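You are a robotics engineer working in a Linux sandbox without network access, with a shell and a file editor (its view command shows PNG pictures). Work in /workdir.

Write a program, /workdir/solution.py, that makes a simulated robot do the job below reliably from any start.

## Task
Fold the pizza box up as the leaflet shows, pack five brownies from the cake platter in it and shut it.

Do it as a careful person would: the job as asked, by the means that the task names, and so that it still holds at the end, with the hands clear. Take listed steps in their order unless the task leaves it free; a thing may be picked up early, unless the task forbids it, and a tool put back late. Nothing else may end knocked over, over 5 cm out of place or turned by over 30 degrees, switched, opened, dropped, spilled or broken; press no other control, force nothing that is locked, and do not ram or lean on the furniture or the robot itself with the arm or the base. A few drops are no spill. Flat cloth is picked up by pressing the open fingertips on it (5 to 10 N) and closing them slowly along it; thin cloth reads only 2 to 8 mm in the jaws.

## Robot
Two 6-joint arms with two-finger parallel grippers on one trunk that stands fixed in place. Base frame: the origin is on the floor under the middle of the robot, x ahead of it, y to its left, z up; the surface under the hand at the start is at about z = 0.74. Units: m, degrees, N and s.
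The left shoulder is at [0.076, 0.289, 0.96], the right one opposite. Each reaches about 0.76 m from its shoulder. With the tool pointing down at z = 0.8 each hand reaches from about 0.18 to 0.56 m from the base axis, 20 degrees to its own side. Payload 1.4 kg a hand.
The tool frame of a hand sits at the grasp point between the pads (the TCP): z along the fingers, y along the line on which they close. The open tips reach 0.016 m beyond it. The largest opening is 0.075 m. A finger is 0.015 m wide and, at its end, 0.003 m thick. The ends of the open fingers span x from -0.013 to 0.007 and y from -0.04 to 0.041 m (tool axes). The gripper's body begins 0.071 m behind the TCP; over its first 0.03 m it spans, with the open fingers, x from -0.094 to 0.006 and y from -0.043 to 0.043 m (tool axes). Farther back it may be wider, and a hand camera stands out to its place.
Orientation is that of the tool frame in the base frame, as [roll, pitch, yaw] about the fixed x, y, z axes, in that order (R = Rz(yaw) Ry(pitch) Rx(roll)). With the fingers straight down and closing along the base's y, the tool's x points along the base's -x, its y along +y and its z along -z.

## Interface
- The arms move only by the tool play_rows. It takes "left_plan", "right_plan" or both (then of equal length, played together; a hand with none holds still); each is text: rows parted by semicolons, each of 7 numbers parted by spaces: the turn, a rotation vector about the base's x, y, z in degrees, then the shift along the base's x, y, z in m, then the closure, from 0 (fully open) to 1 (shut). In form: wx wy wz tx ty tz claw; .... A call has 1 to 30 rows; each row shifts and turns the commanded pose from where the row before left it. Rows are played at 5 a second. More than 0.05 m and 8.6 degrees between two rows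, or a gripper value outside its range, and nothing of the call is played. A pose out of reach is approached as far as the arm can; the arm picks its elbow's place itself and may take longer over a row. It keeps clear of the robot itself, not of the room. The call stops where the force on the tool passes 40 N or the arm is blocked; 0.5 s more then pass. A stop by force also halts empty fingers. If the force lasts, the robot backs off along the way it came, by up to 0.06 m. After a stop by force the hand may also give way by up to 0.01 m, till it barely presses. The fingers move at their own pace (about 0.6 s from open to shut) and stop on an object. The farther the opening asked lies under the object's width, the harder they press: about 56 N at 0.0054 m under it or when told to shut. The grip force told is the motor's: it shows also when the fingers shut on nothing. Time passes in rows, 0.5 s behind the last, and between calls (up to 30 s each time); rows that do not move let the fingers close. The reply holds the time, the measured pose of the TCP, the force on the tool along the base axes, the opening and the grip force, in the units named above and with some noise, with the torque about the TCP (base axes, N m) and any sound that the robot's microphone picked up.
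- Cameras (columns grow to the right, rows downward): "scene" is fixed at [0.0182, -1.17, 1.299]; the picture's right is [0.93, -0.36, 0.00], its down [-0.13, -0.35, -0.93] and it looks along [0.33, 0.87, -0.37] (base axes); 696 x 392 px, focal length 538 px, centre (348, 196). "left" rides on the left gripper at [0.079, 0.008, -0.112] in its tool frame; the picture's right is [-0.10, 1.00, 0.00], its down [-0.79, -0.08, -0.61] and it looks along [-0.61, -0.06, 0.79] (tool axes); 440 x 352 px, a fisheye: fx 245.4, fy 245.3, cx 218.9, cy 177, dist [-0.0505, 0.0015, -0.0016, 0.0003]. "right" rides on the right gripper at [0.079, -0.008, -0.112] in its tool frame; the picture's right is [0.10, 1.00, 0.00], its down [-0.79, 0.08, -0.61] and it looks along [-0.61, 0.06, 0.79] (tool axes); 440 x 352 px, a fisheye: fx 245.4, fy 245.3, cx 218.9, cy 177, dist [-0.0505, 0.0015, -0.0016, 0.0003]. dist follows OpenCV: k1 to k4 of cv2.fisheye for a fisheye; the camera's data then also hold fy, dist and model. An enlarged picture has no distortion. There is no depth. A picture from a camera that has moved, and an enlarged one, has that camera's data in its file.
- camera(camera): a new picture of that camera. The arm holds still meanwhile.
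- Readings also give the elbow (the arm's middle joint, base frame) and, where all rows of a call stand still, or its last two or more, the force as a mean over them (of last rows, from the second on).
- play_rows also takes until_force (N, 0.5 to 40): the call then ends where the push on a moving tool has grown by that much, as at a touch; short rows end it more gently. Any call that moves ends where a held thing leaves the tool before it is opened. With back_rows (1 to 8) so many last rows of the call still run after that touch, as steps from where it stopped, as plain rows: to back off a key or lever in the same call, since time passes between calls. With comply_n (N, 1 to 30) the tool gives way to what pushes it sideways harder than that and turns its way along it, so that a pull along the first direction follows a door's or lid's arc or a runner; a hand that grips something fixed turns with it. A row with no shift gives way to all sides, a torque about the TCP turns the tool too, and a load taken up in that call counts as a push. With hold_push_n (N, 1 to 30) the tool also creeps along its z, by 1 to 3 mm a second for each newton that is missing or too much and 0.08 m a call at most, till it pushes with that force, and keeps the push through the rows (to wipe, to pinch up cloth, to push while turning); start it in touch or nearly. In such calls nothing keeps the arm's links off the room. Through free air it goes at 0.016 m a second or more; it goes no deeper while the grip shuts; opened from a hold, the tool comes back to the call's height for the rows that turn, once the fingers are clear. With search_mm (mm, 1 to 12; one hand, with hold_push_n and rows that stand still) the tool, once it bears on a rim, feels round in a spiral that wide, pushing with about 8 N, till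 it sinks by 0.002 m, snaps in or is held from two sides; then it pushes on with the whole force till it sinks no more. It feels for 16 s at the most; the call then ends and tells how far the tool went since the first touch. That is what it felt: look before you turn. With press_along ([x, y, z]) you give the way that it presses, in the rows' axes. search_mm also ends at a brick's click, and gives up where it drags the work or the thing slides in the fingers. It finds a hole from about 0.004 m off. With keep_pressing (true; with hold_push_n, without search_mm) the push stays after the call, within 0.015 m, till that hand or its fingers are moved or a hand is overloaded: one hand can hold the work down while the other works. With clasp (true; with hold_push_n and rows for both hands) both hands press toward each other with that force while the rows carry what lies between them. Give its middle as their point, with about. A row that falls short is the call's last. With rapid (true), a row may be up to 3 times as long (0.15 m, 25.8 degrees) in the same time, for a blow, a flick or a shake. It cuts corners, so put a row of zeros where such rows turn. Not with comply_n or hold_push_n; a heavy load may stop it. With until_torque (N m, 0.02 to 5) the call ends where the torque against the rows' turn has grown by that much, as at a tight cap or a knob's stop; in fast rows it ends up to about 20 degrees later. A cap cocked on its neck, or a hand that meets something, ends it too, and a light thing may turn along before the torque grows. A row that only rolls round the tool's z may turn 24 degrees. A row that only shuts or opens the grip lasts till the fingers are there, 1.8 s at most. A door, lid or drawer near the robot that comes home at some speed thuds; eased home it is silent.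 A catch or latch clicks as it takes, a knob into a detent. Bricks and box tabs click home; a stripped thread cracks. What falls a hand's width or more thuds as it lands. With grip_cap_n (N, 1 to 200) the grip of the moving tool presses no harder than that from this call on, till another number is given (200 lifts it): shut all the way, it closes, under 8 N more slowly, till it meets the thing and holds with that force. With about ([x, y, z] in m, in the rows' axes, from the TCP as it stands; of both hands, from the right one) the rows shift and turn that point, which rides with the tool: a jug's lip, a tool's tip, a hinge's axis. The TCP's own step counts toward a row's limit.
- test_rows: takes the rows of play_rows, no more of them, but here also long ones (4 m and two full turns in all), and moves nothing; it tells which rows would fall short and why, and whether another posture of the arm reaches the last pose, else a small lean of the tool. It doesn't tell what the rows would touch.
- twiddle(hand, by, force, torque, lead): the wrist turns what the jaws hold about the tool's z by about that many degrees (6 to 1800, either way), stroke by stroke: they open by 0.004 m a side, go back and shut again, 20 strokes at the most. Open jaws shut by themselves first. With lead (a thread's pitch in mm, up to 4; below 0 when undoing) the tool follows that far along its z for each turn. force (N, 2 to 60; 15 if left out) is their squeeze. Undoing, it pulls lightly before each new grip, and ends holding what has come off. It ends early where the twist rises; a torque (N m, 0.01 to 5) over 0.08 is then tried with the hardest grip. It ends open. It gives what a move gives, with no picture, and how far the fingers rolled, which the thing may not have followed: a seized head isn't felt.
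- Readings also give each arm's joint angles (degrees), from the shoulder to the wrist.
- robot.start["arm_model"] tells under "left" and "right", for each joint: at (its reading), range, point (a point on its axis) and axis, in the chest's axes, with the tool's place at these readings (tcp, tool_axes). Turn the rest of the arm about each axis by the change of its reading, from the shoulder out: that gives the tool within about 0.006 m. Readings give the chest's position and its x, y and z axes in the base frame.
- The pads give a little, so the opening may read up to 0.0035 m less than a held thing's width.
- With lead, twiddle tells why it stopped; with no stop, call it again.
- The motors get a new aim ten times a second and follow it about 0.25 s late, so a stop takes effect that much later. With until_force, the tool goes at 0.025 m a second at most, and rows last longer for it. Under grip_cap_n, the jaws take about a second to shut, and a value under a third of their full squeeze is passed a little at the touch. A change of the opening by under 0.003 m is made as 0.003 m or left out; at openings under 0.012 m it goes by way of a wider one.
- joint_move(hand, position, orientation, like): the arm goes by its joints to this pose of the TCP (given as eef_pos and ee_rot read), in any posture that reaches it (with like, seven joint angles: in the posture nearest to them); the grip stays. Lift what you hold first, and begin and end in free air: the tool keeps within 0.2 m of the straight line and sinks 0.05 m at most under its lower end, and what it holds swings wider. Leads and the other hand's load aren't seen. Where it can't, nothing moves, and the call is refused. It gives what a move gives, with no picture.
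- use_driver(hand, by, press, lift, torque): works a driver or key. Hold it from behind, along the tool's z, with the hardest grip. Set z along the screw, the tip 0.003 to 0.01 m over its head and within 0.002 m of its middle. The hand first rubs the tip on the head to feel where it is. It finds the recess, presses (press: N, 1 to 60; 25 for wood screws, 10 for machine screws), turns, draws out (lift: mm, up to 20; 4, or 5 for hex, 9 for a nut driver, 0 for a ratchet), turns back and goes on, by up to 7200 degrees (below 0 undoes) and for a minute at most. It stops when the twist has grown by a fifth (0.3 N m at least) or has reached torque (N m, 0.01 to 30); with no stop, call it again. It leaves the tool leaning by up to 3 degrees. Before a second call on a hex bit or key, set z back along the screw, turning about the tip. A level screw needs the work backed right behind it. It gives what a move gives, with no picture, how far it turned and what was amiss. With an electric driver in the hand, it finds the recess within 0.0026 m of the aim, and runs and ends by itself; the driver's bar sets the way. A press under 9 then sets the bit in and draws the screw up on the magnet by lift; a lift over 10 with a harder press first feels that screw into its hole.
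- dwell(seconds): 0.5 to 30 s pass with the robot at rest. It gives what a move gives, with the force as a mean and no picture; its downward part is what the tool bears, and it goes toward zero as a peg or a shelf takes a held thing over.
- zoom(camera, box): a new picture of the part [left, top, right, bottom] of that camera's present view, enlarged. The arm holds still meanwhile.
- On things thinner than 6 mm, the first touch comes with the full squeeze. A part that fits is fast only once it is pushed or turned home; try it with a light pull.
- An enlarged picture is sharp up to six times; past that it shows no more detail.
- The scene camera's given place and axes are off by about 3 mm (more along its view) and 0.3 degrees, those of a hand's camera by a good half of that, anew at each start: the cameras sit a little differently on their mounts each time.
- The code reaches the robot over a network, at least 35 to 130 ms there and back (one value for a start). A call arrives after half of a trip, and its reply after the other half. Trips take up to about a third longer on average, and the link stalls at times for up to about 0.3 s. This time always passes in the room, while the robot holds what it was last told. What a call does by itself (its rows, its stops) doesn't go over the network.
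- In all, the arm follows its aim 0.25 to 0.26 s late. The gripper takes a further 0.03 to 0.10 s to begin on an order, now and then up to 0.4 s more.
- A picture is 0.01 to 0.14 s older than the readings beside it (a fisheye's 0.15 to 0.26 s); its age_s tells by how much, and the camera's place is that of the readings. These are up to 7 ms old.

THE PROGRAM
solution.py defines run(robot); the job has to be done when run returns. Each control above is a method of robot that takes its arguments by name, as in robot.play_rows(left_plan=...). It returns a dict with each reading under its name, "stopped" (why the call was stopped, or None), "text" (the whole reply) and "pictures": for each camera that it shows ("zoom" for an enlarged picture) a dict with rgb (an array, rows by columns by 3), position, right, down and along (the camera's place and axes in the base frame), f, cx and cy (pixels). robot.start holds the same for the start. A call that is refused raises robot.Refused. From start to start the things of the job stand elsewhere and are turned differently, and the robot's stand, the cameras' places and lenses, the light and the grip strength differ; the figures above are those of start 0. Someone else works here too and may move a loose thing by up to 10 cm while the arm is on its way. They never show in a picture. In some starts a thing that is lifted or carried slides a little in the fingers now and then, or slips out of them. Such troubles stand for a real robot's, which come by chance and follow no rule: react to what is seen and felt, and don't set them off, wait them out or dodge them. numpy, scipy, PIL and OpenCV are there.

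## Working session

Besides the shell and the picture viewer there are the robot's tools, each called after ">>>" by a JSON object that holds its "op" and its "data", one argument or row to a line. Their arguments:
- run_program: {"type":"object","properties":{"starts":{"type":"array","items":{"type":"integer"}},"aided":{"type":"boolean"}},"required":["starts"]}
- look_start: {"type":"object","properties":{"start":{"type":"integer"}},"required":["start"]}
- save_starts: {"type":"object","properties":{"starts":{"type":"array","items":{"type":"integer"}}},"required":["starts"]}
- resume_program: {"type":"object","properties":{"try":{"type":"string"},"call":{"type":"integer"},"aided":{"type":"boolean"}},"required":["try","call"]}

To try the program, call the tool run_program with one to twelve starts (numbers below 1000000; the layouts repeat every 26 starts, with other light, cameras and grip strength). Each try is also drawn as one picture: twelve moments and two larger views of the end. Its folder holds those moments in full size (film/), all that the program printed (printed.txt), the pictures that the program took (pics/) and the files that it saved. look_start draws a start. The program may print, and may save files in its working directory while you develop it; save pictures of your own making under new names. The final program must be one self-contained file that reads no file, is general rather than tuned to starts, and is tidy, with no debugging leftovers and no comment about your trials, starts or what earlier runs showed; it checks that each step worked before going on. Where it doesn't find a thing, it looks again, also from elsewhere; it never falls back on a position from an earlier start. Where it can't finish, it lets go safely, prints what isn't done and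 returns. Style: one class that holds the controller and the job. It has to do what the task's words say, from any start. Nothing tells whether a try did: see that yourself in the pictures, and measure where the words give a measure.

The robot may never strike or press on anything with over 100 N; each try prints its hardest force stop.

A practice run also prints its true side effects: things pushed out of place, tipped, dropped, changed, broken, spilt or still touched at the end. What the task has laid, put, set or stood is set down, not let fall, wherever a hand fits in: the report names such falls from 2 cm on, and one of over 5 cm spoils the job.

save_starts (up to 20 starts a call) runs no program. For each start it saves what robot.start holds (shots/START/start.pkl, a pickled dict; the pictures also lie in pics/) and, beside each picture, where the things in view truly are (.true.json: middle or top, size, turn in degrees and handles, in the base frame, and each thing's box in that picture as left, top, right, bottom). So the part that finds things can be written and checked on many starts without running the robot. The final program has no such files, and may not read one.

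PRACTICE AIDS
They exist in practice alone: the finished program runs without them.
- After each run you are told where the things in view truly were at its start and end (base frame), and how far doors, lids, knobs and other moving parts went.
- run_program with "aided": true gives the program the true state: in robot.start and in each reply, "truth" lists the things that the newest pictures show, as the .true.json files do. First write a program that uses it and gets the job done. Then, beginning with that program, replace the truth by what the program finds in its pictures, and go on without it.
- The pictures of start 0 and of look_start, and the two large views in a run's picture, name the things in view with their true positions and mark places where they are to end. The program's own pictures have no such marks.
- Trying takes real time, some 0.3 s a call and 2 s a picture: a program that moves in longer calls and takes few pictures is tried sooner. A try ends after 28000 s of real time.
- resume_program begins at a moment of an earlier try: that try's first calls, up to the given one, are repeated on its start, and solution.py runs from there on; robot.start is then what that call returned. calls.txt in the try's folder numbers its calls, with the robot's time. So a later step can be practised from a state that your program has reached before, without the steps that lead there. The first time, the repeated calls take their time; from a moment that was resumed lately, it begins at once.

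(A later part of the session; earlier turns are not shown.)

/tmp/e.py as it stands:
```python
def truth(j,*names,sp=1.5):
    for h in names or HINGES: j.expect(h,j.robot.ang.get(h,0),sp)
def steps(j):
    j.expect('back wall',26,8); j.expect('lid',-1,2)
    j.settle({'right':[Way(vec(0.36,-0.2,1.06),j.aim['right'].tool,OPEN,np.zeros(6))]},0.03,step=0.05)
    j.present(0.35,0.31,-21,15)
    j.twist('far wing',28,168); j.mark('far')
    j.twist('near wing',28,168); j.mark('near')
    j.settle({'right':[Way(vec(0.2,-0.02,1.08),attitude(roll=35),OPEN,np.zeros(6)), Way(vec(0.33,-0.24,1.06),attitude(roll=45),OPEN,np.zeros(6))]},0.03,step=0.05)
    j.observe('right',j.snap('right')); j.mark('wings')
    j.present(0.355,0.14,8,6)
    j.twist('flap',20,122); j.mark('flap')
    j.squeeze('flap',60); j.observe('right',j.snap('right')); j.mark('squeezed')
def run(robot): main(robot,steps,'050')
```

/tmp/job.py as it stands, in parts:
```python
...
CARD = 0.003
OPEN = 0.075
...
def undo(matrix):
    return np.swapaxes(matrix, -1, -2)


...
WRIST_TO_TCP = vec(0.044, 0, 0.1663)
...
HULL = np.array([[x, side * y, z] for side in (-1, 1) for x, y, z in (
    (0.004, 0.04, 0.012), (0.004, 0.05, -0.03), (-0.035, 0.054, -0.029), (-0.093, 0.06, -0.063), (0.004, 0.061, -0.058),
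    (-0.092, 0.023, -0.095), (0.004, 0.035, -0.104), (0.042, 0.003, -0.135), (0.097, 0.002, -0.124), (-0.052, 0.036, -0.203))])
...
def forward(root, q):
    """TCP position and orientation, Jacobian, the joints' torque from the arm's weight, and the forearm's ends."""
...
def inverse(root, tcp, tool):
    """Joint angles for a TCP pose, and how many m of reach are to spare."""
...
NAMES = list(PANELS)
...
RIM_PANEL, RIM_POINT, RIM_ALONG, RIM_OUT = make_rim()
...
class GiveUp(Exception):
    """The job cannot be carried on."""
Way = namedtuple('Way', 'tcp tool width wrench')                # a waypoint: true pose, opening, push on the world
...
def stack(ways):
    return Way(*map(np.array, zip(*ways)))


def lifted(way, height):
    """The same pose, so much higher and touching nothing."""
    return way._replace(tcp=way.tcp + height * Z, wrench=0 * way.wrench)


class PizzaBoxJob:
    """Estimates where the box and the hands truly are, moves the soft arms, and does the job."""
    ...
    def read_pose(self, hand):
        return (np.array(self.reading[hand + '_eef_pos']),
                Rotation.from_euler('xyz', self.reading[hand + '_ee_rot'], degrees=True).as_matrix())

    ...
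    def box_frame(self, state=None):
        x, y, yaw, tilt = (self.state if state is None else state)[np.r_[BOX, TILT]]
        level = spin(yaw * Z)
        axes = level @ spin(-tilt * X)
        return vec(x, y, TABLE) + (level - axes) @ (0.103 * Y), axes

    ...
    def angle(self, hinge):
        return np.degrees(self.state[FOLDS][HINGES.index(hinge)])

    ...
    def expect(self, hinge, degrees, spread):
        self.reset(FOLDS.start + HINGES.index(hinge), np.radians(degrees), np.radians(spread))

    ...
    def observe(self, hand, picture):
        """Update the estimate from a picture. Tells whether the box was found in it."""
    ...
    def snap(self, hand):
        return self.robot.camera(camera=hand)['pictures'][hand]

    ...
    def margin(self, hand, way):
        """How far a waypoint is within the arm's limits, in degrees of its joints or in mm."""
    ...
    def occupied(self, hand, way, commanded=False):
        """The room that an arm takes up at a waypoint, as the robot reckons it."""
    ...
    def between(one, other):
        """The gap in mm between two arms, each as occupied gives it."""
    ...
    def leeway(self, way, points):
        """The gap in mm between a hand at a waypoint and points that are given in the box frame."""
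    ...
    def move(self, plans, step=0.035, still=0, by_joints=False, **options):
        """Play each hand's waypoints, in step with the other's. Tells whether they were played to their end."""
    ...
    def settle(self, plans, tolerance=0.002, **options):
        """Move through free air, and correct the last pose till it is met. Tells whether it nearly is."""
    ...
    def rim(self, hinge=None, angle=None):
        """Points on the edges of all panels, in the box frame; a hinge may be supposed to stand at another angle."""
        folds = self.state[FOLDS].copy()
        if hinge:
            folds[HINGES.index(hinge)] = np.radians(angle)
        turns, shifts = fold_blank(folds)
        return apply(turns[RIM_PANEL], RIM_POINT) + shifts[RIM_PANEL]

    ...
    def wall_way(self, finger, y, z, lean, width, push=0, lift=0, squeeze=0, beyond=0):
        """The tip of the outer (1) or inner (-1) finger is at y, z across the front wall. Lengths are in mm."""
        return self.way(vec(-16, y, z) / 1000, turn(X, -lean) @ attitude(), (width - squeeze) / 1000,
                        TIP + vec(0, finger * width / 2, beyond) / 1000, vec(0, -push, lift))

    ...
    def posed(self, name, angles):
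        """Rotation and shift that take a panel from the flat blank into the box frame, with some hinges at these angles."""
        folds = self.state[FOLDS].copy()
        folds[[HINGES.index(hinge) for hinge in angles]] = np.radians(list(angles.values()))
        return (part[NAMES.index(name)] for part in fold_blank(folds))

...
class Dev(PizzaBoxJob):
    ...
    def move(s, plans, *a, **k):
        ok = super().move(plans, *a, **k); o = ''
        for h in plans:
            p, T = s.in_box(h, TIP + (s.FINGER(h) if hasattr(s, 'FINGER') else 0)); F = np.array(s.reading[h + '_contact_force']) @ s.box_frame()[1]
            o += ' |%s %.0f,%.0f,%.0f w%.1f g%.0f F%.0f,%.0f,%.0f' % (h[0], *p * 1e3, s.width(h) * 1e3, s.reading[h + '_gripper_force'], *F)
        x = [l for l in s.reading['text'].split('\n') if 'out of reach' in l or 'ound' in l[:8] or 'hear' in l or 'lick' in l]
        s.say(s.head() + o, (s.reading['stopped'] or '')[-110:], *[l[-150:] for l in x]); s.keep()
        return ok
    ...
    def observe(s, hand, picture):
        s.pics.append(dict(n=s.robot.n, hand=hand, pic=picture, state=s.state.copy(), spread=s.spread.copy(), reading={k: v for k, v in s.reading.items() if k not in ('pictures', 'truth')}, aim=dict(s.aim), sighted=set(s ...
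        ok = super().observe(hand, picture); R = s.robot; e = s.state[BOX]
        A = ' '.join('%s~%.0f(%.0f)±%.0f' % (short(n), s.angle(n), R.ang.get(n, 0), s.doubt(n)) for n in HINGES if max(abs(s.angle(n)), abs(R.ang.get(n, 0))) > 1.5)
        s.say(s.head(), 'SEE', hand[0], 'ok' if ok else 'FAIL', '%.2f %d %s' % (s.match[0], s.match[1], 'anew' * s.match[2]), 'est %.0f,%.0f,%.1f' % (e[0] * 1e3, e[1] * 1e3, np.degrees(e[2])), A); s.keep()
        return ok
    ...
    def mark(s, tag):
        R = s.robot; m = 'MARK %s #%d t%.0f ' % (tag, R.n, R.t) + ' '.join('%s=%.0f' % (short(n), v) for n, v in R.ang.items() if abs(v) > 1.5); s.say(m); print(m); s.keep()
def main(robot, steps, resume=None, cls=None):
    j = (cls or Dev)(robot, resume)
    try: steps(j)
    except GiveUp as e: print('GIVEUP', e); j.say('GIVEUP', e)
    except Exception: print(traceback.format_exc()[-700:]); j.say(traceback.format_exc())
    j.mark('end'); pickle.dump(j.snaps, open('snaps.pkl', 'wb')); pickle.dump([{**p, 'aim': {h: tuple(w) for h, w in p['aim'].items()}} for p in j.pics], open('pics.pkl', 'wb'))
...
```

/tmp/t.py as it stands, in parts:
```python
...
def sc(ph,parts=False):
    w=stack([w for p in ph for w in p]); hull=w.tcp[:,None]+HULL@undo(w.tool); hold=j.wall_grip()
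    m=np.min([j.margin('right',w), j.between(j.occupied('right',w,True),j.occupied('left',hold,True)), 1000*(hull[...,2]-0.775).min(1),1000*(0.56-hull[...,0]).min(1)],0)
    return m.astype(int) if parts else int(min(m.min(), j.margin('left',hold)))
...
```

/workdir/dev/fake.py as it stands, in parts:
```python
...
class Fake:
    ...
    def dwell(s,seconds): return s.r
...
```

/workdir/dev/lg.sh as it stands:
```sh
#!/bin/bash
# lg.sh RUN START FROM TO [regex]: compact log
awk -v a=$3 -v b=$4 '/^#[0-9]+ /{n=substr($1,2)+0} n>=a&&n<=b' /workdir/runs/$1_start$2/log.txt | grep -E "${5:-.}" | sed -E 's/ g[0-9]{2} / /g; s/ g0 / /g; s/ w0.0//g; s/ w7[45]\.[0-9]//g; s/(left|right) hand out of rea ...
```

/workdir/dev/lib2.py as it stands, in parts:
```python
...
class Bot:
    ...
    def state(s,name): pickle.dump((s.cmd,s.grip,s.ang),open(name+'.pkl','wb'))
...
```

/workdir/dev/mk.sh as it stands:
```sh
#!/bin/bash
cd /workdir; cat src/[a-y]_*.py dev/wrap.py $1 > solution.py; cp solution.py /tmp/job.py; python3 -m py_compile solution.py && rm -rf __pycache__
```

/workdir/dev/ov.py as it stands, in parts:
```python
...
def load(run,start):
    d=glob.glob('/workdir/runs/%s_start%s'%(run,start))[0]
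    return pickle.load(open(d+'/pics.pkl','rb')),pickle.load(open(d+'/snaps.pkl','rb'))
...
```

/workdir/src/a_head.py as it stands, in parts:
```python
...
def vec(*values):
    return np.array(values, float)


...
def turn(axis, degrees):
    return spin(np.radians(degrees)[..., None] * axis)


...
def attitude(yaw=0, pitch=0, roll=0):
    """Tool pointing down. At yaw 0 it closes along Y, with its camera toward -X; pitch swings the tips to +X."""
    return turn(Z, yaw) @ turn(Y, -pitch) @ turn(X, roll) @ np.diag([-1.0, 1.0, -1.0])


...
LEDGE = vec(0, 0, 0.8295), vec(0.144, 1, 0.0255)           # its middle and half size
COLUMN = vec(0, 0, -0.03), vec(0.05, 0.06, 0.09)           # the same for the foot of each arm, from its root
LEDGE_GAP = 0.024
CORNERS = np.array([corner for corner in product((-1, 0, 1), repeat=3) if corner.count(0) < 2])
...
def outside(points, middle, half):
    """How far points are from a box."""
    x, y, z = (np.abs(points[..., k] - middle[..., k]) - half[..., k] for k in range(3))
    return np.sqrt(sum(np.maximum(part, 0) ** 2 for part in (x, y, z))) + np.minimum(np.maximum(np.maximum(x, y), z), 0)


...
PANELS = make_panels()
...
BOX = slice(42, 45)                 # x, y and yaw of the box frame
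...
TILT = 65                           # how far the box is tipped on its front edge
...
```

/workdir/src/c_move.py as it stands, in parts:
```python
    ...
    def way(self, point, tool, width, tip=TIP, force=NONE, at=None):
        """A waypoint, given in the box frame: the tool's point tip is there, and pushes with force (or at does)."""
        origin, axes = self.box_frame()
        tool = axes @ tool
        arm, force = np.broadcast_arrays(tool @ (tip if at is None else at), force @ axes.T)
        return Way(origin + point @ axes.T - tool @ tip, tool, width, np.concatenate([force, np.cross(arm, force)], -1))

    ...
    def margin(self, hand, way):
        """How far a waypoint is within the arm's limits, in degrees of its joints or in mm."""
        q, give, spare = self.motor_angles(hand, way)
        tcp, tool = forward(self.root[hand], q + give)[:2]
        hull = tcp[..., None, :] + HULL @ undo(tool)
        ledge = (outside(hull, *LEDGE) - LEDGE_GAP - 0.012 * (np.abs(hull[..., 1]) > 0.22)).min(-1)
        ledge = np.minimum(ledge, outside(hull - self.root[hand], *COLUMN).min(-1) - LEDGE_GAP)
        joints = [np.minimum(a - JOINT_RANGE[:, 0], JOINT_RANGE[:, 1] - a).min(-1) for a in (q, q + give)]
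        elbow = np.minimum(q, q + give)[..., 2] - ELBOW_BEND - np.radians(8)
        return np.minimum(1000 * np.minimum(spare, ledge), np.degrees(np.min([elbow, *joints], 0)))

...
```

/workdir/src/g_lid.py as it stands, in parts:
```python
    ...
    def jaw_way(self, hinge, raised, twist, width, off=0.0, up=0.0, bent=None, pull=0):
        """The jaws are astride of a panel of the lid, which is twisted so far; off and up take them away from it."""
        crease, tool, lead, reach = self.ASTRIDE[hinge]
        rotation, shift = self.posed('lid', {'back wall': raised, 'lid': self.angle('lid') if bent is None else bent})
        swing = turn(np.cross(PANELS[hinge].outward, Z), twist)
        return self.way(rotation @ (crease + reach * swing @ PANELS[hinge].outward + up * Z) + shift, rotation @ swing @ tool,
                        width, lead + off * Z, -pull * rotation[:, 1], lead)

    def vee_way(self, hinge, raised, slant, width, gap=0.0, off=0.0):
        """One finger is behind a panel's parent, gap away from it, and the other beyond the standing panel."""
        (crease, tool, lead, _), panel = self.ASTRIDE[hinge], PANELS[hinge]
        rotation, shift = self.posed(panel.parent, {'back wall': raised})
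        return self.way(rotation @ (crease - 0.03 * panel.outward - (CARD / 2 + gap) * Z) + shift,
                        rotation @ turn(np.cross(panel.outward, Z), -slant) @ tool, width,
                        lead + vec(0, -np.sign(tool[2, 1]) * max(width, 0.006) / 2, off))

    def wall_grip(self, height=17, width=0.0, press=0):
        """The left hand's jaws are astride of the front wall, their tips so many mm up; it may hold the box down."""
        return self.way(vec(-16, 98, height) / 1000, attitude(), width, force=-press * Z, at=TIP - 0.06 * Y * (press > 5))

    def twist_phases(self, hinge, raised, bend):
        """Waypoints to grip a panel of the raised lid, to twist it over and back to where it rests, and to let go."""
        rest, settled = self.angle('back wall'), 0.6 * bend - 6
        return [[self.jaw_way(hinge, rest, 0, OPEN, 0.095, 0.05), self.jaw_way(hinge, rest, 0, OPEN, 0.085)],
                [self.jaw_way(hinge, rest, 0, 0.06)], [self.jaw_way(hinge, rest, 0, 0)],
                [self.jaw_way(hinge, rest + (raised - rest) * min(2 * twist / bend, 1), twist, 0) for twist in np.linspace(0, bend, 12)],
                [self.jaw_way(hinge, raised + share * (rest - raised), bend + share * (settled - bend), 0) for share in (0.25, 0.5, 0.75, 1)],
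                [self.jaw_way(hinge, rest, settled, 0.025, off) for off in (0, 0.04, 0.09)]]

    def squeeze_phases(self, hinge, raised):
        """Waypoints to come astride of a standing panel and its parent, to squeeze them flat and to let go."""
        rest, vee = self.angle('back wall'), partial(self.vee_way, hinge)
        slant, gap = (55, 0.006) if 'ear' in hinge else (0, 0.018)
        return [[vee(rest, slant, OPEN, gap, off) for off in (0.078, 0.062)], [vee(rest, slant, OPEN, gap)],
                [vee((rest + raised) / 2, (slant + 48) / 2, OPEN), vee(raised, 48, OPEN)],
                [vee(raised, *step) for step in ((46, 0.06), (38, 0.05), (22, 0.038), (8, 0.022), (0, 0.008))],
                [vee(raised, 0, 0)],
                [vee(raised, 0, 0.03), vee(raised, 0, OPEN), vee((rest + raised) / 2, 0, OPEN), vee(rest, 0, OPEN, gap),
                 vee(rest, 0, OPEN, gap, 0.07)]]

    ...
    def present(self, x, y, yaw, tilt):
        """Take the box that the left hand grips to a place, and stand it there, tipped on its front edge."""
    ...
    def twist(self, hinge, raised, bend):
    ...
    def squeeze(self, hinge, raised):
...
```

```bash
cd /workdir
python3 - <<'E'
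import cv2,glob,numpy as np
f=sorted(glob.glob('/workdir/runs/051_start1/film/*'))
print(f)
cv2.imwrite('/tmp/a.png',np.vstack([np.hstack([cv2.imread(f[i]) for i in r]) for r in ((1,3),(5,8))]))
E
cat dev/ko.py | head -40
```

```text
['/workdir/runs/051_start1/film/00_415s.png', '/workdir/runs/051_start1/film/01_438s.png', '/workdir/runs/051_start1/film/02_438s.png', '/workdir/runs/051_start1/film/03_462s.png', '/workdir/runs/051_start1/film/04_462s.png', '/workdir/runs/051_start1/film/05_489s.png', '/workdir/runs/051_start1/film/06_489s.png', '/workdir/runs/051_start1/film/07_520s.png', '/workdir/runs/051_start1/film/08_520s.png', '/workdir/runs/051_start1/film/09_548s.png', '/workdir/runs/051_start1/film/10_548s.png', '/workdir/runs/051_start1/film/11_561s.png']
import pickle,re,sys,numpy as np
sys.path.insert(0,'/tmp'); import job as J
from scipy.optimize import least_squares
D=pickle.load(open('/workdir/runs/032_start1/ko.pkl','rb'))
root={'left':np.array([0.06,0.3,0.9598]),'right':np.array([0.06,-0.3,0.9598])}
def links(h,p,R):
    q=J.inverse(root[h],p,R)[0]; sw=J.spin(q[0]*J.Z); o=sw[:,0]; sh=root[h]+0.02*o
    el=sh+J.UPPER_ARM*(np.sin(q[1])*o+np.cos(q[1])*J.Z); s=q[1]+q[2]-J.ELBOW_BEND
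    wr=el+J.FOREARM*(np.sin(s)*o+np.cos(s)*J.Z); ce=p-R@J.WRIST_TO_TCP
    return np.array([el,wr,ce])
S={'arm':[],'trunk':[]}
for d in D:
    m=re.match(r"left hand would fall short: row 2 \(row 2: the arm would meet the (other arm|robot's body); short by ([\d.]+) m and ([\d.]+)",d['text'])
    if not m or float(m[3])>1: continue
    L=np.linalg.norm(d['a']-d['b']); s=float(m[2])
    if s>L-0.02: continue
    p=d['b']+s*(d['a']-d['b'])/L
    S['arm' if m[1]=='other arm' else 'trunk'].append(dict(p=p,R=d['tool'],w=d['w'],op=d['other'][0],oR=d['other'][1],ow=d['ow'],s=s,L=links('left',p,d['tool']),oL=links('right',*d['other'])))
if __name__=='__main__':
    print({k:len(v) for k,v in S.items()}); print(np.unique([round(x['s'],3) for x in S['trunk']])[:40])
    T=S['trunk']; res=[]
    for x in T:
        hull=x['p']+J.HULL@x['R'].T
        res.append(np.maximum(hull[:,0]-J.TRUNK_FRONT,np.maximum(J.TRUNK_LOW-hull[:,2],hull[:,2]-J.TRUNK_HIGH)).min()*1e3)
    res=np.array(res); print(np.percentile(res,[0,5,25,50,75,95,100]))
```

View /tmp/a.png

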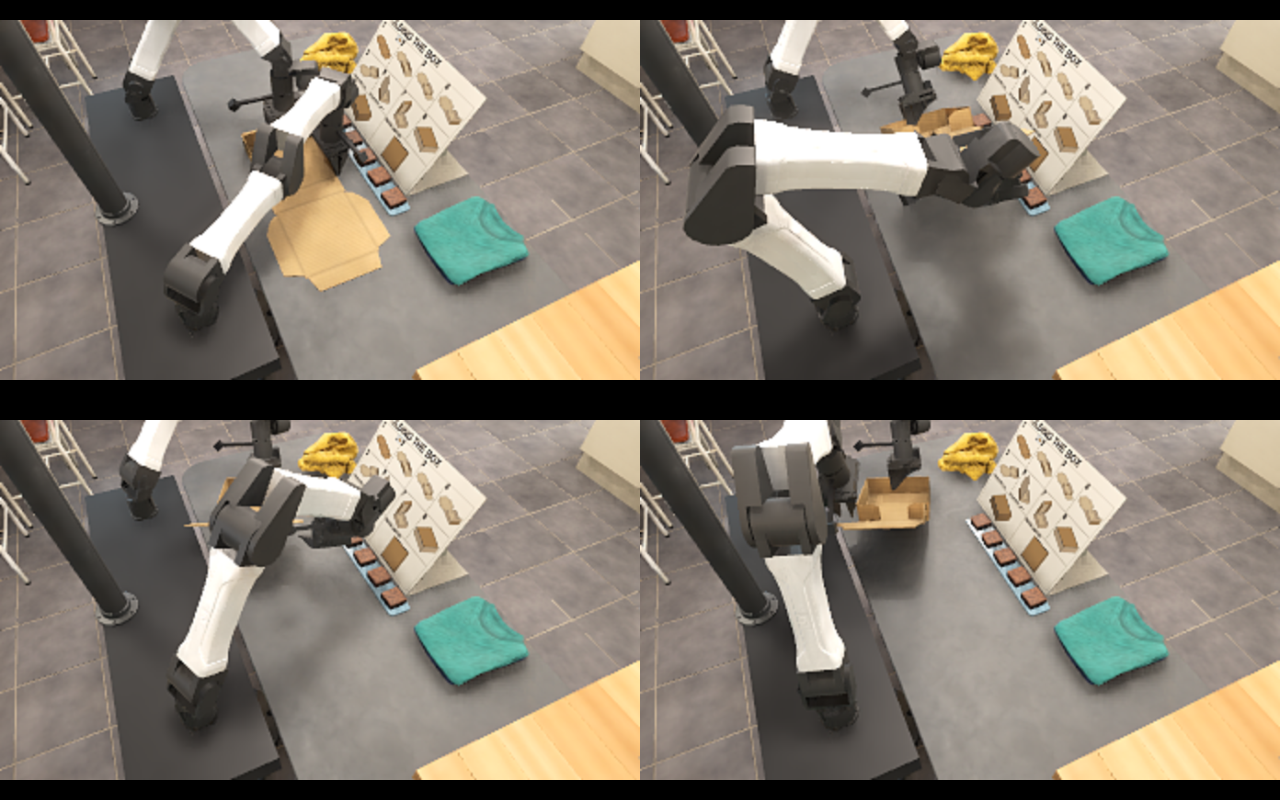

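```bash
cd /workdir && cat > /tmp/t3.py <<'E'
import sys,pickle; sys.path.insert(0,'/tmp')
from job import *
j=PizzaBoxJob.__new__(PizzaBoxJob)
S=pickle.load(open('/workdir/runs/051_start1/snaps.pkl','rb')); D={pickle.loads(v)['n']:pickle.loads(v) for t,v in sorted(S.items())}
for n in (292,294,297,299,300):
    n=min(D,key=lambda k:abs(k-n)); j.__dict__.update(D[n]); tcp,tool=j.read_pose('right'); hull=tcp+HULL@tool.T
    q=inverse(j.root['right'],tcp,tool)[0]; fa=forward(j.root['right'],q)[4]; ce=tcp-tool@WRIST_TO_TCP
    print(n,(tcp*1e3).round(),(fa*1e3).round().tolist(),(ce*1e3).round(),(hull[np.argmin(hull[:,0])]*1e3).round(),np.degrees(q).round())
E
python3 /tmp/t3.py; python3 - <<'E'
import sys,pickle,glob,numpy as np,cv2
# triangulate the pole from scene pictures of several layouts
ims=[]
for s in (0,3,7,9,12,20):
    p=pickle.load(open('/workdir/shots/%d/start.pkl'%s,'rb'))['pictures']['scene']; im=p['rgb'].copy()
    for z in np.arange(0.86,1.4,0.03):
      for x,c in ((-0.05,(255,0,0)),(0.0,(0,255,0))):
        v=np.array([x,0,z])-p['position']; u=np.array([v@p['right'],v@p['down']])/(v@p['along'])*p['f']+[p['cx'],p['cy']]
        cv2.circle(im,tuple(u.round().astype(int).tolist()),1,c,-1)
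    ims.append(cv2.resize(im,None,fx=0.62,fy=0.62))
cv2.imwrite('/tmp/a.png',np.vstack([np.hstack(ims[:3]),np.hstack(ims[3:])])[...,::-1])
E
```

```text
292 [ 149.   87. 1041.] [[56.0, -249.0, 1222.0], [35.0, 2.0, 1220.0]] [  31.   42. 1157.] [ -15.   17. 1157.] [ 95.   7.  98.  43.  36. -41.]
293 [ 149.   88. 1040.] [[56.0, -248.0, 1222.0], [34.0, 4.0, 1218.0]] [  31.   43. 1156.] [ -15.   19. 1155.] [ 95.   7.  98.  43.  37. -41.]
297 [ 149.   88. 1036.] [[56.0, -247.0, 1222.0], [34.0, 4.0, 1215.0]] [  30.   43. 1152.] [ -16.   19. 1151.] [ 95.   7.  98.  42.  37. -41.]
299 [ 149.   88. 1036.] [[56.0, -248.0, 1222.0], [34.0, 3.0, 1215.0]] [  30.   43. 1152.] [ -16.   18. 1151.] [ 95.   7.  98.  42.  37. -41.]
300 [ 149.   88. 1036.] [[56.0, -248.0, 1222.0], [34.0, 4.0, 1215.0]] [  30.   43. 1152.] [ -16.   18. 1151.] [ 95.   7.  98.  42.  37. -41.]
```

View /tmp/a.png

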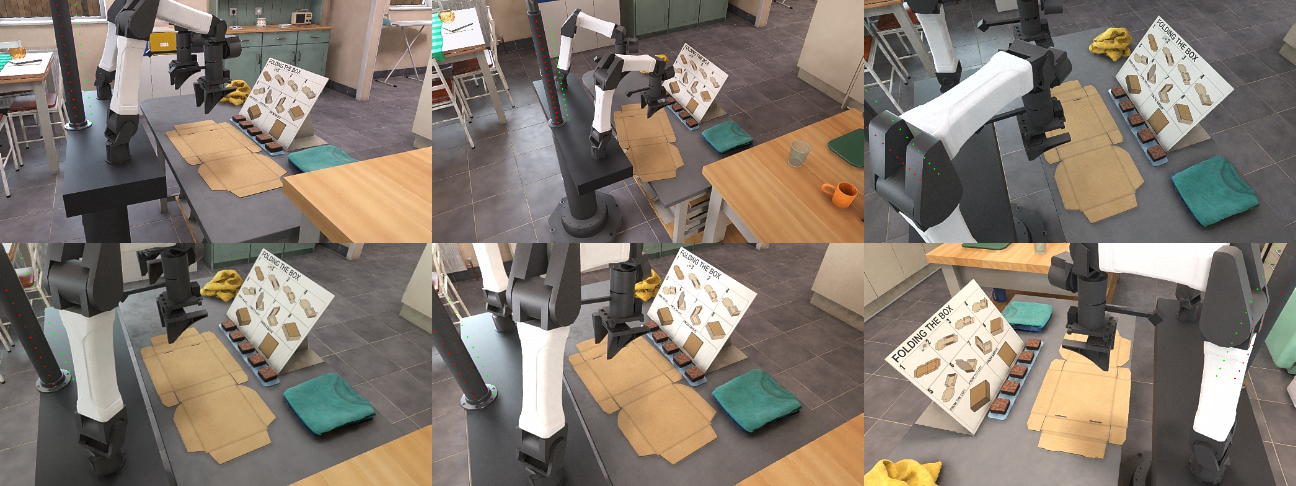

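```bash
cd /workdir && python3 - <<'E'
def sub(f,a,b,n=1):
    s=open(f).read(); assert a in s,(f,a); open(f,'w').write(s.replace(a,b,n))
sub('src/a_head.py',"LEDGE_GAP = 0.024","POLE = vec(-0.055, 0)                                      # an upright between the arms\nLEDGE_GAP = 0.024")
sub('src/c_move.py',"        tcp, tool = forward(self.root[hand], q + give)[:2]\n        hull","        tcp, tool, *_, forearm = forward(self.root[hand], q + give)\n        hull")
sub('src/c_move.py',"        joints = [np.minimum(a","""        for points, gap in ((hull, 0.046), (np.array([[0, 1], [0.25, 0.75], [0.5, 0.5]]) @ forearm, 0.09)):
            ledge = np.minimum(ledge, np.linalg.norm(points[..., :2] - POLE, axis=-1).min(-1) - gap)
        joints = [np.minimum(a""")
E
dev/mk.sh /tmp/e.py; sed -i 's/1000\*(0.56-hull\[...,0\]).min(1)/1000*(0.55+0.6*(hull[...,2]-0.76)-hull[...,0]).min(1)/' /tmp/t.py; cat > /tmp/t2.py <<'E'
from t import *
def tw(h,mir,beta,raised,t0,t1):
    P=PANELS[h]; k=P.outward[0]; crease=vec(k*0.092,-0.31,0)
    tool=attitude(roll=90) if (k>0)==mir else turn(Y,180)@attitude(roll=90)
    tool=turn(Z,k*beta)@tool; lead=vec(0.007 if mir else -0.01,0,0.016); W=[]
    for t,off,bw in [(t0,0.075,26),(t0,0,26)]+[(t,0,26+(raised-26)*min(2*(t-t0)/(t1-t0),1)) for t in np.linspace(t0,t1,7)[1:]]+[(0.6*t1-6,0.07,26)]:
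        r,sh=j.posed('lid',{'back wall':bw}); sw=turn(np.cross(P.outward,Z),t)
        W.append(j.way(r@(crease+0.025*sw@P.outward)+sh,r@sw@tool,0.06*(t==t0),lead+off*Z))
    return [W]
def clear():
    o,a=j.box_frame(); p=o+j.rim()[::3]@a.T
    return 1000*outside(p,*LEDGE).min()
for h,mir,t0,t1 in (('near wing',True,0,168),('near wing',True,45,168),('near wing',True,62,168),('near wing',False,0,100)):
  for x in (0.35,0.39):
    res=[]
    for y,yaw,T,beta in product((0.0,0.1,0.2,0.3,0.38),(-20,-10,0,10,25),(4,12,20,28),(22,) if mir else (25,)):
        j.state[BOX]=x,y,np.radians(yaw); j.state[TILT]=np.radians(T)
        res.append(max((min(int(clear()),sc(tw(h,mir,beta,a,t0,t1))),y,yaw,T,beta,a) for a in (26,42)))
    print(h,mir,t0,t1,x,sorted(res)[::-1][:5])
E
cd /tmp; time python3 t2.py
```

```text
near wing True 0 168 0.35 [(15, 0.2, -10, 20, 22, 26), (14, 0.1, -20, 20, 22, 26), (11, 0.3, -10, 20, 22, 26), (9, 0.2, 0, 20, 22, 26), (6, 0.3, 0, 20, 22, 26)]
near wing True 0 168 0.39 [(16, 0.2, -20, 20, 22, 26), (14, 0.1, -20, 20, 22, 26), (13, 0.2, -10, 20, 22, 26), (9, 0.1, -10, 20, 22, 26), (7, 0.3, -10, 20, 22, 26)]
near wing True 45 168 0.35 [(31, 0.3, 0, 12, 22, 26), (30, 0.38, 0, 12, 22, 26), (30, 0.38, -10, 12, 22, 26), (30, 0.3, -10, 12, 22, 26), (30, 0.2, -10, 12, 22, 26)]
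near wing True 45 168 0.39 [(36, 0.3, -10, 12, 22, 26), (32, 0.38, -10, 12, 22, 26), (32, 0.2, -10, 12, 22, 26), (31, 0.2, -20, 12, 22, 26), (30, 0.38, 0, 4, 22, 26)]
near wing True 62 168 0.35 [(37, 0.3, -10, 12, 22, 26), (35, 0.38, -10, 12, 22, 26), (34, 0.3, -20, 12, 22, 26), (34, 0.2, -20, 12, 22, 26), (33, 0.38, -20, 12, 22, 26)]
near wing True 62 168 0.39 [(37, 0.2, -20, 12, 22, 26), (36, 0.3, -10, 12, 22, 26), (35, 0.3, -20, 12, 22, 26), (32, 0.38, -10, 12, 22, 26), (32, 0.2, -10, 12, 22, 26)]
near wing False 0 100 0.35 [(19, 0.3, 25, 4, 25, 26), (19, 0.2, 25, 4, 25, 26), (13, 0.2, 25, 12, 25, 26), (12, 0.3, 25, 12, 25, 26), (9, 0.1, 25, 4, 25, 42)]
near wing False 0 100 0.39 [(20, 0.1, 10, 12, 25, 26), (19, 0.1, 10, 4, 25, 26), (15, 0.3, 25, 4, 25, 26), (15, 0.2, 10, 4, 25, 26), (12, 0.2, 25, 4, 25, 26)]
real	0m21.056s
user	0m21.105s
sys	0m0.115s
```

```bash
cd /workdir && python3 - <<'E'
def sub(f,a,b,n=1):
    s=open(f).read(); assert a in s,(f,a); open(f,'w').write(s.replace(a,b,n))
sub('src/g_lid.py',"""        return [[self.jaw_way(hinge, rest, 0, OPEN, 0.095, 0.05), self.jaw_way(hinge, rest, 0, OPEN, 0.085)],
                [self.jaw_way(hinge, rest, 0, 0.06)], [self.jaw_way(hinge, rest, 0, 0)],
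                [self.jaw_way(hinge, rest + (raised - rest) * min(2 * twist / bend, 1), twist, 0) for twist in np.linspace(0, bend, 12)],
""","""        first = 28 * (hinge == 'near wing')
        return [[self.jaw_way(hinge, rest, first, OPEN, 0.085, 0.04), self.jaw_way(hinge, rest, first, OPEN, 0.08)],
                [self.jaw_way(hinge, rest, first, 0.065)], [self.jaw_way(hinge, rest, first, 0)],
                [self.jaw_way(hinge, rest + (raised - rest) * min(2 * share, 1), first + share * (bend - first), 0)
                 for share in np.linspace(0, 1, 11)],
""")
sub('src/g_lid.py',"(0, 0.04, 0.09)","(0, 0.04, 0.08)")
E
dev/mk.sh /tmp/e.py; cat > /tmp/t2.py <<'E'
from t import *
def clear():
    o,a=j.box_frame(); p=o+j.rim()[::3]@a.T
    return int(1000*outside(p,*LEDGE).min())
res=[]
for y,yaw,T in product((0.15,0.2,0.25,0.3,0.35),(-22,-18,-14,-10,-5),(10,13,16,19)):
    j.state[BOX]=0.355,y,np.radians(yaw); j.state[TILT]=np.radians(T)
    res.append((y,yaw,T,clear(),[max((sc(j.twist_phases(h,a,168)),a) for a in (24,30,36)) for h in ('far wing','near wing')]))
for r in sorted(res,key=lambda r:-min(m for m,a in r[4]))[:7]: print(r)
for r in sorted(res,key=lambda r:-r[4][1][0])[:5]: print(r)
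E
cd /tmp; time python3 t2.py
```

```text
(0.25, -14, 10, 66, [(2, 36), (2, 36)])
(0.2, -18, 13, 61, [(1, 36), (2, 36)])
(0.15, -22, 10, 41, [(2, 36), (0, 36)])
(0.2, -18, 10, 52, [(4, 36), (0, 36)])
(0.3, -14, 10, 66, [(12, 30), (0, 36)])
(0.25, -18, 10, 52, [(16, 36), (-1, 36)])
(0.15, -22, 16, 60, [(-2, 36), (-2, 36)])
(0.25, -10, 13, 85, [(-22, 36), (29, 30)])
(0.2, -10, 13, 85, [(-28, 36), (27, 30)])
(0.3, -5, 13, 101, [(-71, 36), (27, 30)])
(0.25, -5, 13, 101, [(-66, 36), (26, 30)])
(0.35, -5, 13, 101, [(-79, 30), (25, 30)])
real	0m12.756s
user	0m12.798s
sys	0m0.114s
```

```bash
cd /workdir && python3 - <<'E'
def sub(f,a,b,n=1):
    s=open(f).read(); assert a in s,(f,a); open(f,'w').write(s.replace(a,b,n))
f='src/g_lid.py'
sub(f,"def vee_way(self, hinge, raised, slant, width, gap=0.0, off=0.0):","def vee_way(self, hinge, raised, slant, width, gap=0.0, off=0.0, depth=0.03):")
sub(f,"crease - 0.03 * panel.outward","crease - depth * panel.outward")
sub(f,"""        slant, gap = (55, 0.006) if 'ear' in hinge else (0, 0.018)
""","""        slant, gap, depth = (55, 0.006, 0.03) if 'ear' in hinge else (0, 0.018, 0.056)
""")
sub(f,"""                [vee(raised, *step) for step in ((46, 0.06), (38, 0.05), (22, 0.038), (8, 0.022), (0, 0.008))],
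                [vee(raised, 0, 0)],
""","""                [vee(raised, *step, depth=depth) for step in ((46, 0.062), (38, 0.052), (22, 0.038))]
                + [vee(raised, *step, depth=(depth + 0.03) / 2) for step in ((8, 0.022), (0, 0.008))],
                [vee(raised, 0, 0, depth=(depth + 0.03) / 2)],
""")
open('src/i_shut.py','w').write('''
    # ------------------------------------------------------------ shutting the lid

    def lid_way(self, raised, bent, along, lean, off=0.0, push=0.0):
        """The shut fingers touch the lid's outer face, so far along it from its hinge."""
        rotation, shift = self.posed('lid', {'back wall': raised, 'lid': bent})
        spot = vec(-0.01, -0.1525 - along, -CARD / 2 - 0.002 - off)
        return self.way(rotation @ spot + shift, attitude(roll=lean), 0, force=push * rotation[:, 2])

    def shut_phases(self):
        rest = self.angle('back wall')
        return [[self.lid_way(rest, 0, along, 72, 0.022) for along in (0.235, 0.165)],
                [self.lid_way(*step, push=1) for step in ((rest + 8, 0, 0.165, 72), (45, 0, 0.16, 72), (62, 3, 0.14, 70),
                                                          (80, 8, 0.11, 65), (90, 15, 0.09, 58))],
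                [self.lid_way(*step, push=2.5) for step in ((93, 28, 0.085, 50), (93, 42, 0.085, 42), (93, 55, 0.088, 33))],
                [self.lid_way(*step, push=3.5) for step in ((90, 66, 0.092, 28), (88, 76, 0.096, 25))],
                [self.lid_way(88, 90, 0.1, 22, push=push) for push in (4, 9)]]

    def shut(self):
        under, rise, wings, low, home = self.shut_phases()
        self.settle({'left': [self.wall_way(0, 118, 70, 35, 0), self.wall_way(0, 111, 27, 35, 0)]}, 0.003)
        self.move({'left': [self.wall_way(0, 106, 27, 35, 0)]}, step=0.01)
        self.settle({'right': under}, 0.005)
        for part in rise, wings[:2], wings[2:], low[:1], low[1:], home[:1], home[1:]:
            self.move({'right': part}, step=0.014, still=1)
        self.settle({'left': [self.wall_way(0, 135, 50, 35, 0), self.wall_way(0, 230, 150, 20, 0)]}, 0.03)
        self.move({'right': [self.lid_way(90, 90, along, 10, push=push) for along, push in ((0.11, 3), (0.17, 3), (0.17, 14))]}, step=0.014, still=3)
        self.mark('pressed')
        self.settle({'right': [self.lid_way(90, 90, 0.17, 10, off) for off in (0.004, 0.03, 0.12)]}, 0.03, step=0.012)
''')
E
cat > /tmp/e.py <<'E'
def need(j,h,lo):
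    j.mark(h)
    if j.robot.ang.get(h,0)<lo and not os.path.exists('/tmp/dry/on'): raise GiveUp(h)
def away(j,y=-0.24): j.settle({'right':[Way(vec(0.33,y,1.06),attitude(roll=45),OPEN,np.zeros(6))]},0.03,step=0.05)
def steps(j):
    j.expect('back wall',26,7.9); j.expect('lid',-1,2)
    j.settle({'right':[Way(vec(0.36,-0.2,1.06),j.aim['right'].tool,OPEN,np.zeros(6))]},0.03,step=0.05)
    j.present(0.355,0.3,-22,14)
    j.twist('far wing',28,168); j.mark('far')
    j.settle({'right':[lifted(j.aim['right'],0.02)._replace(tcp=vec(0.29,-0.08,1.05))]},0.03,step=0.05)
    j.present(0.355,0.25,-10,13)
    j.twist('near wing',30,168); need(j,'near wing',70)
    away(j)
    j.present(0.355,0.14,8,6)
    j.twist('flap',14,130); j.mark('flap')
    j.squeeze('flap',60); need(j,'flap',85)
    j.settle({'right':[Way(vec(0.36,-0.33,1.0),attitude(roll=55),0,np.zeros(6))]},0.03,step=0.05)
    j.present(0.355,0.12,0,0)
    j.bracing.clear(); j.settle({'left':[j.wall_grip(),j.wall_grip(17,0.04),j.wall_grip(100,0.04)]},0.03,step=0.02)
    j.expect('back wall',24,7); j.observe('right',j.snap('right')); j.mark('ready')
    j.shut(); j.mark('shut'); j.observe('right',j.snap('right')); j.robot.dwell(seconds=10); j.observe('right',j.snap('right'))
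def run(robot): main(robot,steps,'050')
E
dev/mk.sh /tmp/e.py; touch /tmp/dry/on; python3 dev/fake.py 1 050 280 2>&1 | tail -2; rm /tmp/dry/on
cat > /tmp/t2.py <<'E'
from t import *
j.state[BOX]=0.355,0.12,0; j.expect('back wall',24,1)
L=j.wall_way(0,106,27,35,0); print(j.margin('left',L))
for p in j.shut_phases():
    w=stack(p); print(j.margin('right',w).round(), j.between(j.occupied('right',w,True),j.occupied('left',L,True)).round(), ((w.tcp[:,None]+HULL@undo(w.tool))[...,2].min(1)*1e3-740).round())
j.state[BOX]=0.355,0.14,np.radians(8); j.state[TILT]=np.radians(6); j.expect('far wing',85,1); j.expect('near wing',85,1); j.expect('flap',0,1); j.expect('back wall',25,1)
wings=j.rim()[np.isin(RIM_PANEL,[NAMES.index('far wing'),NAMES.index('near wing')])]
for a,b in ((14,130),(10,135),(20,122)):
  ph=j.twist_phases('flap',a,b); print(sc(ph,True),j.leeway(stack([w for p in ph for w in p]),wings).min())
print(sc(j.squeeze_phases('flap',60),True))
E
cd /tmp; python3 t2.py
```

```text
MARK end #352 t617 IW=92 WT=88 FW=90 fFE=90 nFE=90 nBE=94 fBE=94 fS=89 nS=89
cpu 0.917907721
50.0
[ 9. 19.] [464. 397.] [57. 29.]
[16. 15. 20. 31. 40.] [383. 361. 304. 231. 188.] [ 76. 111. 136. 127. 109.]
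[49. 48. 47.] [158. 140. 118.] [99. 91. 84.]
[46. 45.] [104.  93.] [78. 69.]
[42. 31.] [ 84. 100.] [48. 48.]
[25 24 27 27 27 38 49 50 50 50 50 50 48 37 26 35 42 45 47 47 39 30] -8.835309190596568
[25 24 27 27 27 37 48 50 50 50 50 50 44 34 25 34 43 45 46 46 38 29] -17.913166776711194
[25 24 27 27 27 38 50 50 50 50 50 49 43 35 24 34 41 45 49 49 41 32] 12.019447073668966
[26 26 31 31 33 36 42 50 50 50 50 50 49 50 31 26]
```

```bash
cd /workdir && sed -i "s/j.twist('flap',14,130)/j.twist('flap',20,123)/" /tmp/e.py && dev/mk.sh /tmp/e.py
```

```text
(no output)
```

>>> {"op": "resume_program", "data": {
  "try": "050_start1",
  "call": 280,
  "aided": true
}}

```text
start 1: the program ran to its end; ended at 622 s after 65 calls; force stops 0; side effects: bake box lid is still touched; picture: runs/052_start1/film.png
truly, at the start (base frame, m): pizza box middle [0.325, -0.022, 0.741], turned 175.0 degrees; brownie middle [0.565, 0.005, 0.757], turned -91.0 degrees; pizza box inside top [0.325, -0.024, 0.743], turned 175.0 degrees; brownie middle [0.564, 0.083, 0.757], turned -92.0 degrees; brownie middle [0.566, -0.072, 0.757], turned -88.0 degrees; brownie middle [0.566, 0.16, 0.757], turned -87.0 degrees; brownie middle [0.565, -0.15, 0.757], turned -87.0 degrees; pizza box inner wall middle [0.341, 0.162, 0.741], turned to 0.0 degrees (shut 90.0, open 0.0); pizza box wall top middle [0.338, 0.133, 0.741], turned to -0.0 degrees (shut 90.0, open 0.0); pizza box front wall middle [0.336, 0.105, 0.741], turned to -0.0 degrees (shut 90.0, open 0.0); pizza box left front ear middle [0.457, 0.094, 0.741], turned to -0.0 degrees (shut 90.0, open 0.0); pizza box right front ear middle [0.214, 0.115, 0.741], turned to -0.0 degrees (shut 90.0, open 0.0); pizza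 box back wall middle [0.314, -0.149, 0.741], turned to -0.0 degrees (shut 90.0, open 0.0); pizza box lid middle [0.304, -0.27, 0.741], turned to 0.0 degrees (shut 90.0, open 0.0); pizza box right back ear middle [0.193, -0.138, 0.741], turned to 0.0 degrees (shut 90.0, open 0.0); pizza box left back ear middle [0.436, -0.159, 0.741], turned to 0.0 degrees (shut 90.0, open 0.0)
truly, at the end (base frame, m): pizza box middle [0.222, 0.436, 0.742], turned -148.0 degrees; brownie middle [0.565, 0.005, 0.757], turned -91.0 degrees; pizza box inside top [0.223, 0.435, 0.743], turned -148.0 degrees; brownie middle [0.564, 0.083, 0.757], turned -92.0 degrees; brownie middle [0.566, -0.072, 0.757], turned -88.0 degrees; brownie middle [0.566, 0.16, 0.757], turned -87.0 degrees; brownie middle [0.565, -0.15, 0.757], turned -87.0 degrees; pizza box lid flap middle [0.37, 0.197, 0.904], turned to 97.4 degrees (shut 90.0, open 0.0); pizza box left lid wing middle [0.411, 0.307, 0.849], turned to 86.2 degrees (shut 90.0, open 0.0); pizza box right lid wing middle [0.252, 0.208, 0.849], turned to 85.4 degrees (shut 90.0, open 0.0); pizza box lid middle [0.337, 0.25, 0.831], turned to -0.9 degrees (shut 90.0, open 0.0); pizza box left back ear middle [0.33, 0.391, 0.767], turned to 94.5 degrees (shut 90.0, open 0.0); pizza box back wall middle [0.286, 0.333, 0.757], turned to 37.8 degrees (shut 90.0, open 0.0); pizza box left side middle [0.304, 0.487, 0.767], turned to 89.0 degrees (shut 90.0, open 0.0); pizza box right back ear middle [0.214, 0.319, 0.767], turned to 95.2 degrees (shut 90.0, open 0.0); pizza box right side middle [0.139, 0.385, 0.767], turned to 89.0 degrees (shut 90.0, open 0.0)
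truly, parts that move: pizza box inner wall turns from 90 (shut) to 0 (open) degrees: 0 at the start, 0 to 95.2 on the way, 94.7 at the end; pizza box wall top turns from 90 (shut) to 0 (open) degrees: -0 at the start, -0 to 87.2 on the way, 84.1 at the end; pizza box front wall turns from 90 (shut) to 0 (open) degrees: -0 at the start, -0 to 90.4 on the way, 90.4 at the end; pizza box left front ear turns from 90 (shut) to 0 (open) degrees: -0 at the start, -0 to -0 on the way, -0 at the end; pizza box right front ear turns from 90 (shut) to 0 (open) degrees: -0 at the start, -0 to 90 on the way, 90 at the end; pizza box back wall turns from 90 (shut) to 0 (open) degrees: -0 at the start, -0 to 91.3 on the way, 37.8 at the end; pizza box lid turns from 90 (shut) to 0 (open) degrees: 0 at the start, -8 to 17.6 on the way, -0.9 at the end; pizza box right back ear turns from 90 (shut) to 0 (open) degrees: 0 at the start, 0 to 112.5 on the way, 95.2 at the end
MARK far #291 t503 IW=95 WT=86 FW=90 fFE=90 nFE=90 BW=25 L=-2 nBE=96 fBE=95 FL=-7 fW=86 fS=89 nS=89
MARK near wing #301 t527 IW=95 WT=86 FW=90 fFE=90 nFE=90 BW=25 L=-2 nBE=96 fBE=95 FL=-11 fW=86 fS=89 nS=89 nW=86
MARK flap #310 t550 IW=95 WT=86 FW=90 fFE=90 nFE=90 BW=25 nBE=96 fBE=95 FL=63 fW=86 fS=89 nS=89 nW=86
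MARK flap #318 t567 IW=95 WT=86 FW=90 fFE=90 nFE=90 BW=25 L=-7 nBE=96 fBE=95 FL=97 fW=86 fS=89 nS=89 nW=86
MARK ready #326 t578 IW=94 WT=85 FW=90 fFE=90 nFE=90 BW=25 L=-7 nBE=95 fBE=95 FL=97 fW=86 fS=89 nS=89 nW=86
MARK pressed #339 t604 IW=95 WT=84 FW=90 fFE=90 nFE=90 BW=37 nBE=95 fBE=95 FL=99 fW=86 fS=89 nS=89 nW=85
MARK shut #342 t610 IW=95 WT=84 FW=90 fFE=90 nFE=90 BW=41 nBE=95 fBE=94 FL=97 fW=86 fS=89 nS=89 nW=85
MARK end #345 t622 IW=95 WT=84 FW=90 fFE=90 nFE=90 BW=38 nBE=95 fBE=94 FL=97 fW=86 fS=89 nS=89 nW=85
```

```bash
cd /workdir && W=170 dev/lg.sh 052 1 290 400 | sed -E 's/ (FW|WT|IW|[fn]S|[fn][FB]E)[~=][^ ]*//g'
```

```text
#290 twist B368,304,-22.0 tilt13 fW=159 FL=-19 |r 65,-283,95 w2.7 F1,-1,1 
#291 twist B367,304,-22.0 tilt14 FL=-7 fW=86 |r 84,-325,172 w25.1 F-1,-2,-1 
MARK far #291 BW=25 L=-2 FL=-7 fW=86
#292 steps |r 82,-426,174 w25.1 F0,2,1 
#293 present B366,255,-9.0 tilt13 |l -16,96,24 w8.6 F1,1,-1 
#294 present B367,255,-10.0 tilt13 |l -16,98,15 w8.6 F-1,1,2 
#295 peer |r -152,-327,179 F1,-1,1 
#296 peer SEE r ok 0.92 220 est 363,254,-10.3 BW~25(25)±5 FL~0(-7)±3 fW~89(86)±6 nFE
#297 twist B368,255,-10.0 tilt13 |r -121,-280,100 w65.1 F-0,-0,1 
#298 twist B367,254,-10.0 tilt13 nW=27 |r -120,-280,100 w2.2 F-1,-1,1 
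#300 twist B366,252,-10.0 tilt13 nW=157 FL=-26 |r -64,-278,102 w2.7 F-2,-2,2 
#301 twist B368,251,-10.0 tilt13 FL=-11 nW=86 |r -87,-328,177 w24.8 F0,1,0 
MARK near wing #301 BW=25 L=-2 FL=-11 fW=86 nW=86
#302 away B367,251,-10.0 tilt13 |r 45,-517,177 w70.7 F-1,1,-2 OOR 4 0.02
#303 present B366,143,9.0 tilt6 |l -17,97,25 w8.6 F1,1,-0 
#304 present B366,144,9.0 tilt5 |l -17,100,15 w8.6 F-0,1,0 
#305 peer |r -37,-390,177 F-0,0,-0 
#306 peer SEE r ok 0.83 134 est 350,136,7.5 BW~24(25)±2 FL~-1(-11)±2 fW~88(86)±5 nFE
#307 twist |r 4,-341,108 w64.8 F1,0,1 
#308 twist B366,144,8.0 tilt5 FL=1 |r 2,-339,104 w1.9 F0,-1,1 
#309 twist B367,146,9.0 tilt5 FL=122 |r 5,-311,91 w2.2 F-1,0,-0 
#310 twist B367,145,9.0 tilt5 FL=63 |r -31,-325,185 w25.1 F0,-1,-1 
MARK flap #310 BW=25 FL=63 fW=86 nW=86
#311 peer |r -33,-356,129 F-1,0,0 
#312 peer SEE r ok 0.66 121 est 351,142,7.8 BW~23(25)±1 FL~61(63)±2 fW~84(86)±4
#313 squeeze |r 3,-297,102 F-0,0,1 
#315 recover B367,157,9.0 tilt3 FL=170 L=-2 |l -11,113,15 w8.6 F-0,-1,4 
#316 squeeze B366,158,9.0 tilt3 FL=171 |r 8,-203,180 w8.1 g2 F3,0,1 
#316 squeeze |r 8,-203,180 w8.1 g2 F3,0,1 
#317 squeeze FL=172 L=4 |r 8,-203,181 w5.7 F1,1,1 
#318 squeeze B364,157,8.0 tilt4 FL=97 L=-7 |r -33,-356,121 F1,0,-0 
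MARK flap #318 BW=25 L=-7 FL=97 fW=86 nW=86
#319 steps |r -43,-447,182 w18.4 F-1,1,-0 OOR 4 0.033
#320 steps |r -42,-448,181 F-1,1,-0 OOR 4 0.017
#321 steps |r -42,-448,181 F-1,1,0 OOR 4 0.018
#322 present B373,135,1.0 tilt4 |l -12,109,24 w8.6 F-1,1,-0 
#323 present B367,125,0.0 tilt6 |l -17,99,25 w8.6 F-0,1,-1 
#324 present B366,125,0.0 |l -16,102,14 w8.4 F1,-1,12 
#325 steps B367,122,0.0 |l -17,95,99 w39.7 F-1,-0,-1 
#326 steps SEE r ok 0.93 250 est 354,119,-0.5 BW~19(25)±1 L~-2(-7)±1 FL~91(97)±6 fW~86(86)±2
MARK ready #326 BW=25 L=-7 FL=97 fW=86 nW=86
#327 shut |l -16,111,28 F-0,-0,-1 
#328 shut |l -17,107,26 F-0,-0,1 
#329 shut L=-8 |r -18,-312,49 F1,-1,-0 
#330 shut |r -9,-315,50 F-1,-1,-1 
#331 shut B367,121,0.0 tilt26 BW=74 L=-3 |r -9,-83,142 F-2,-2,1 
#332 shut B368,141,-1.0 tilt17 BW=91 |r -8,-61,110 F-1,-8,4 
#333 shut B367,145,-1.0 tilt9 |r -10,-69,82 F-1,-11,3 
#334 shut B366,145,-2.0 tilt4 L=4 |r -12,-74,66 F-1,-11,2 
#335 shut B366,146,-2.0 L=13 |r -12,-76,53 F0,-11,2 
#336 shut L=17 |r -13,-76,53 F-1,-14,10 
#337 shut |r -12,-74,53 F2,-11,16 
#338 shut B281,338,30.0 L=0 BW=44 |l -16,232,149 F1,-0,-1 
#339 shut B222,424,33.0 FL=99 BW=37 |r -30,25,3 F-2,-0,3 
MARK pressed #339 BW=37 FL=99 fW=86 nW=85
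#340 shut B222,426,33.0 FL=98 BW=40 |r -34,31,153 F2,1,-1 
#341 shut B223,428,34.0 BW=42 |r -29,42,165 F-0,-1,-1 
#342 shut B222,431,33.0 BW=41 |r -31,40,159 F1,0,0 
MARK shut #342 BW=41 FL=97 fW=86 nW=85
#343 steps B222,432,33.0 SEE r FAIL 0.29 54 anew est 354,119,-0.5 BW~19(41)±1 L~-2(-0)±1 FL~91(97)±6
#345 steps B222,436,32.0 BW=38 SEE r FAIL 0.16 27 anew est 354,119,-0.5 BW~19(38)±1 L~-2(-1)±1 FL~91(97)±6 fB
MARK end #345 BW=38 FL=97 fW=86 nW=85
```

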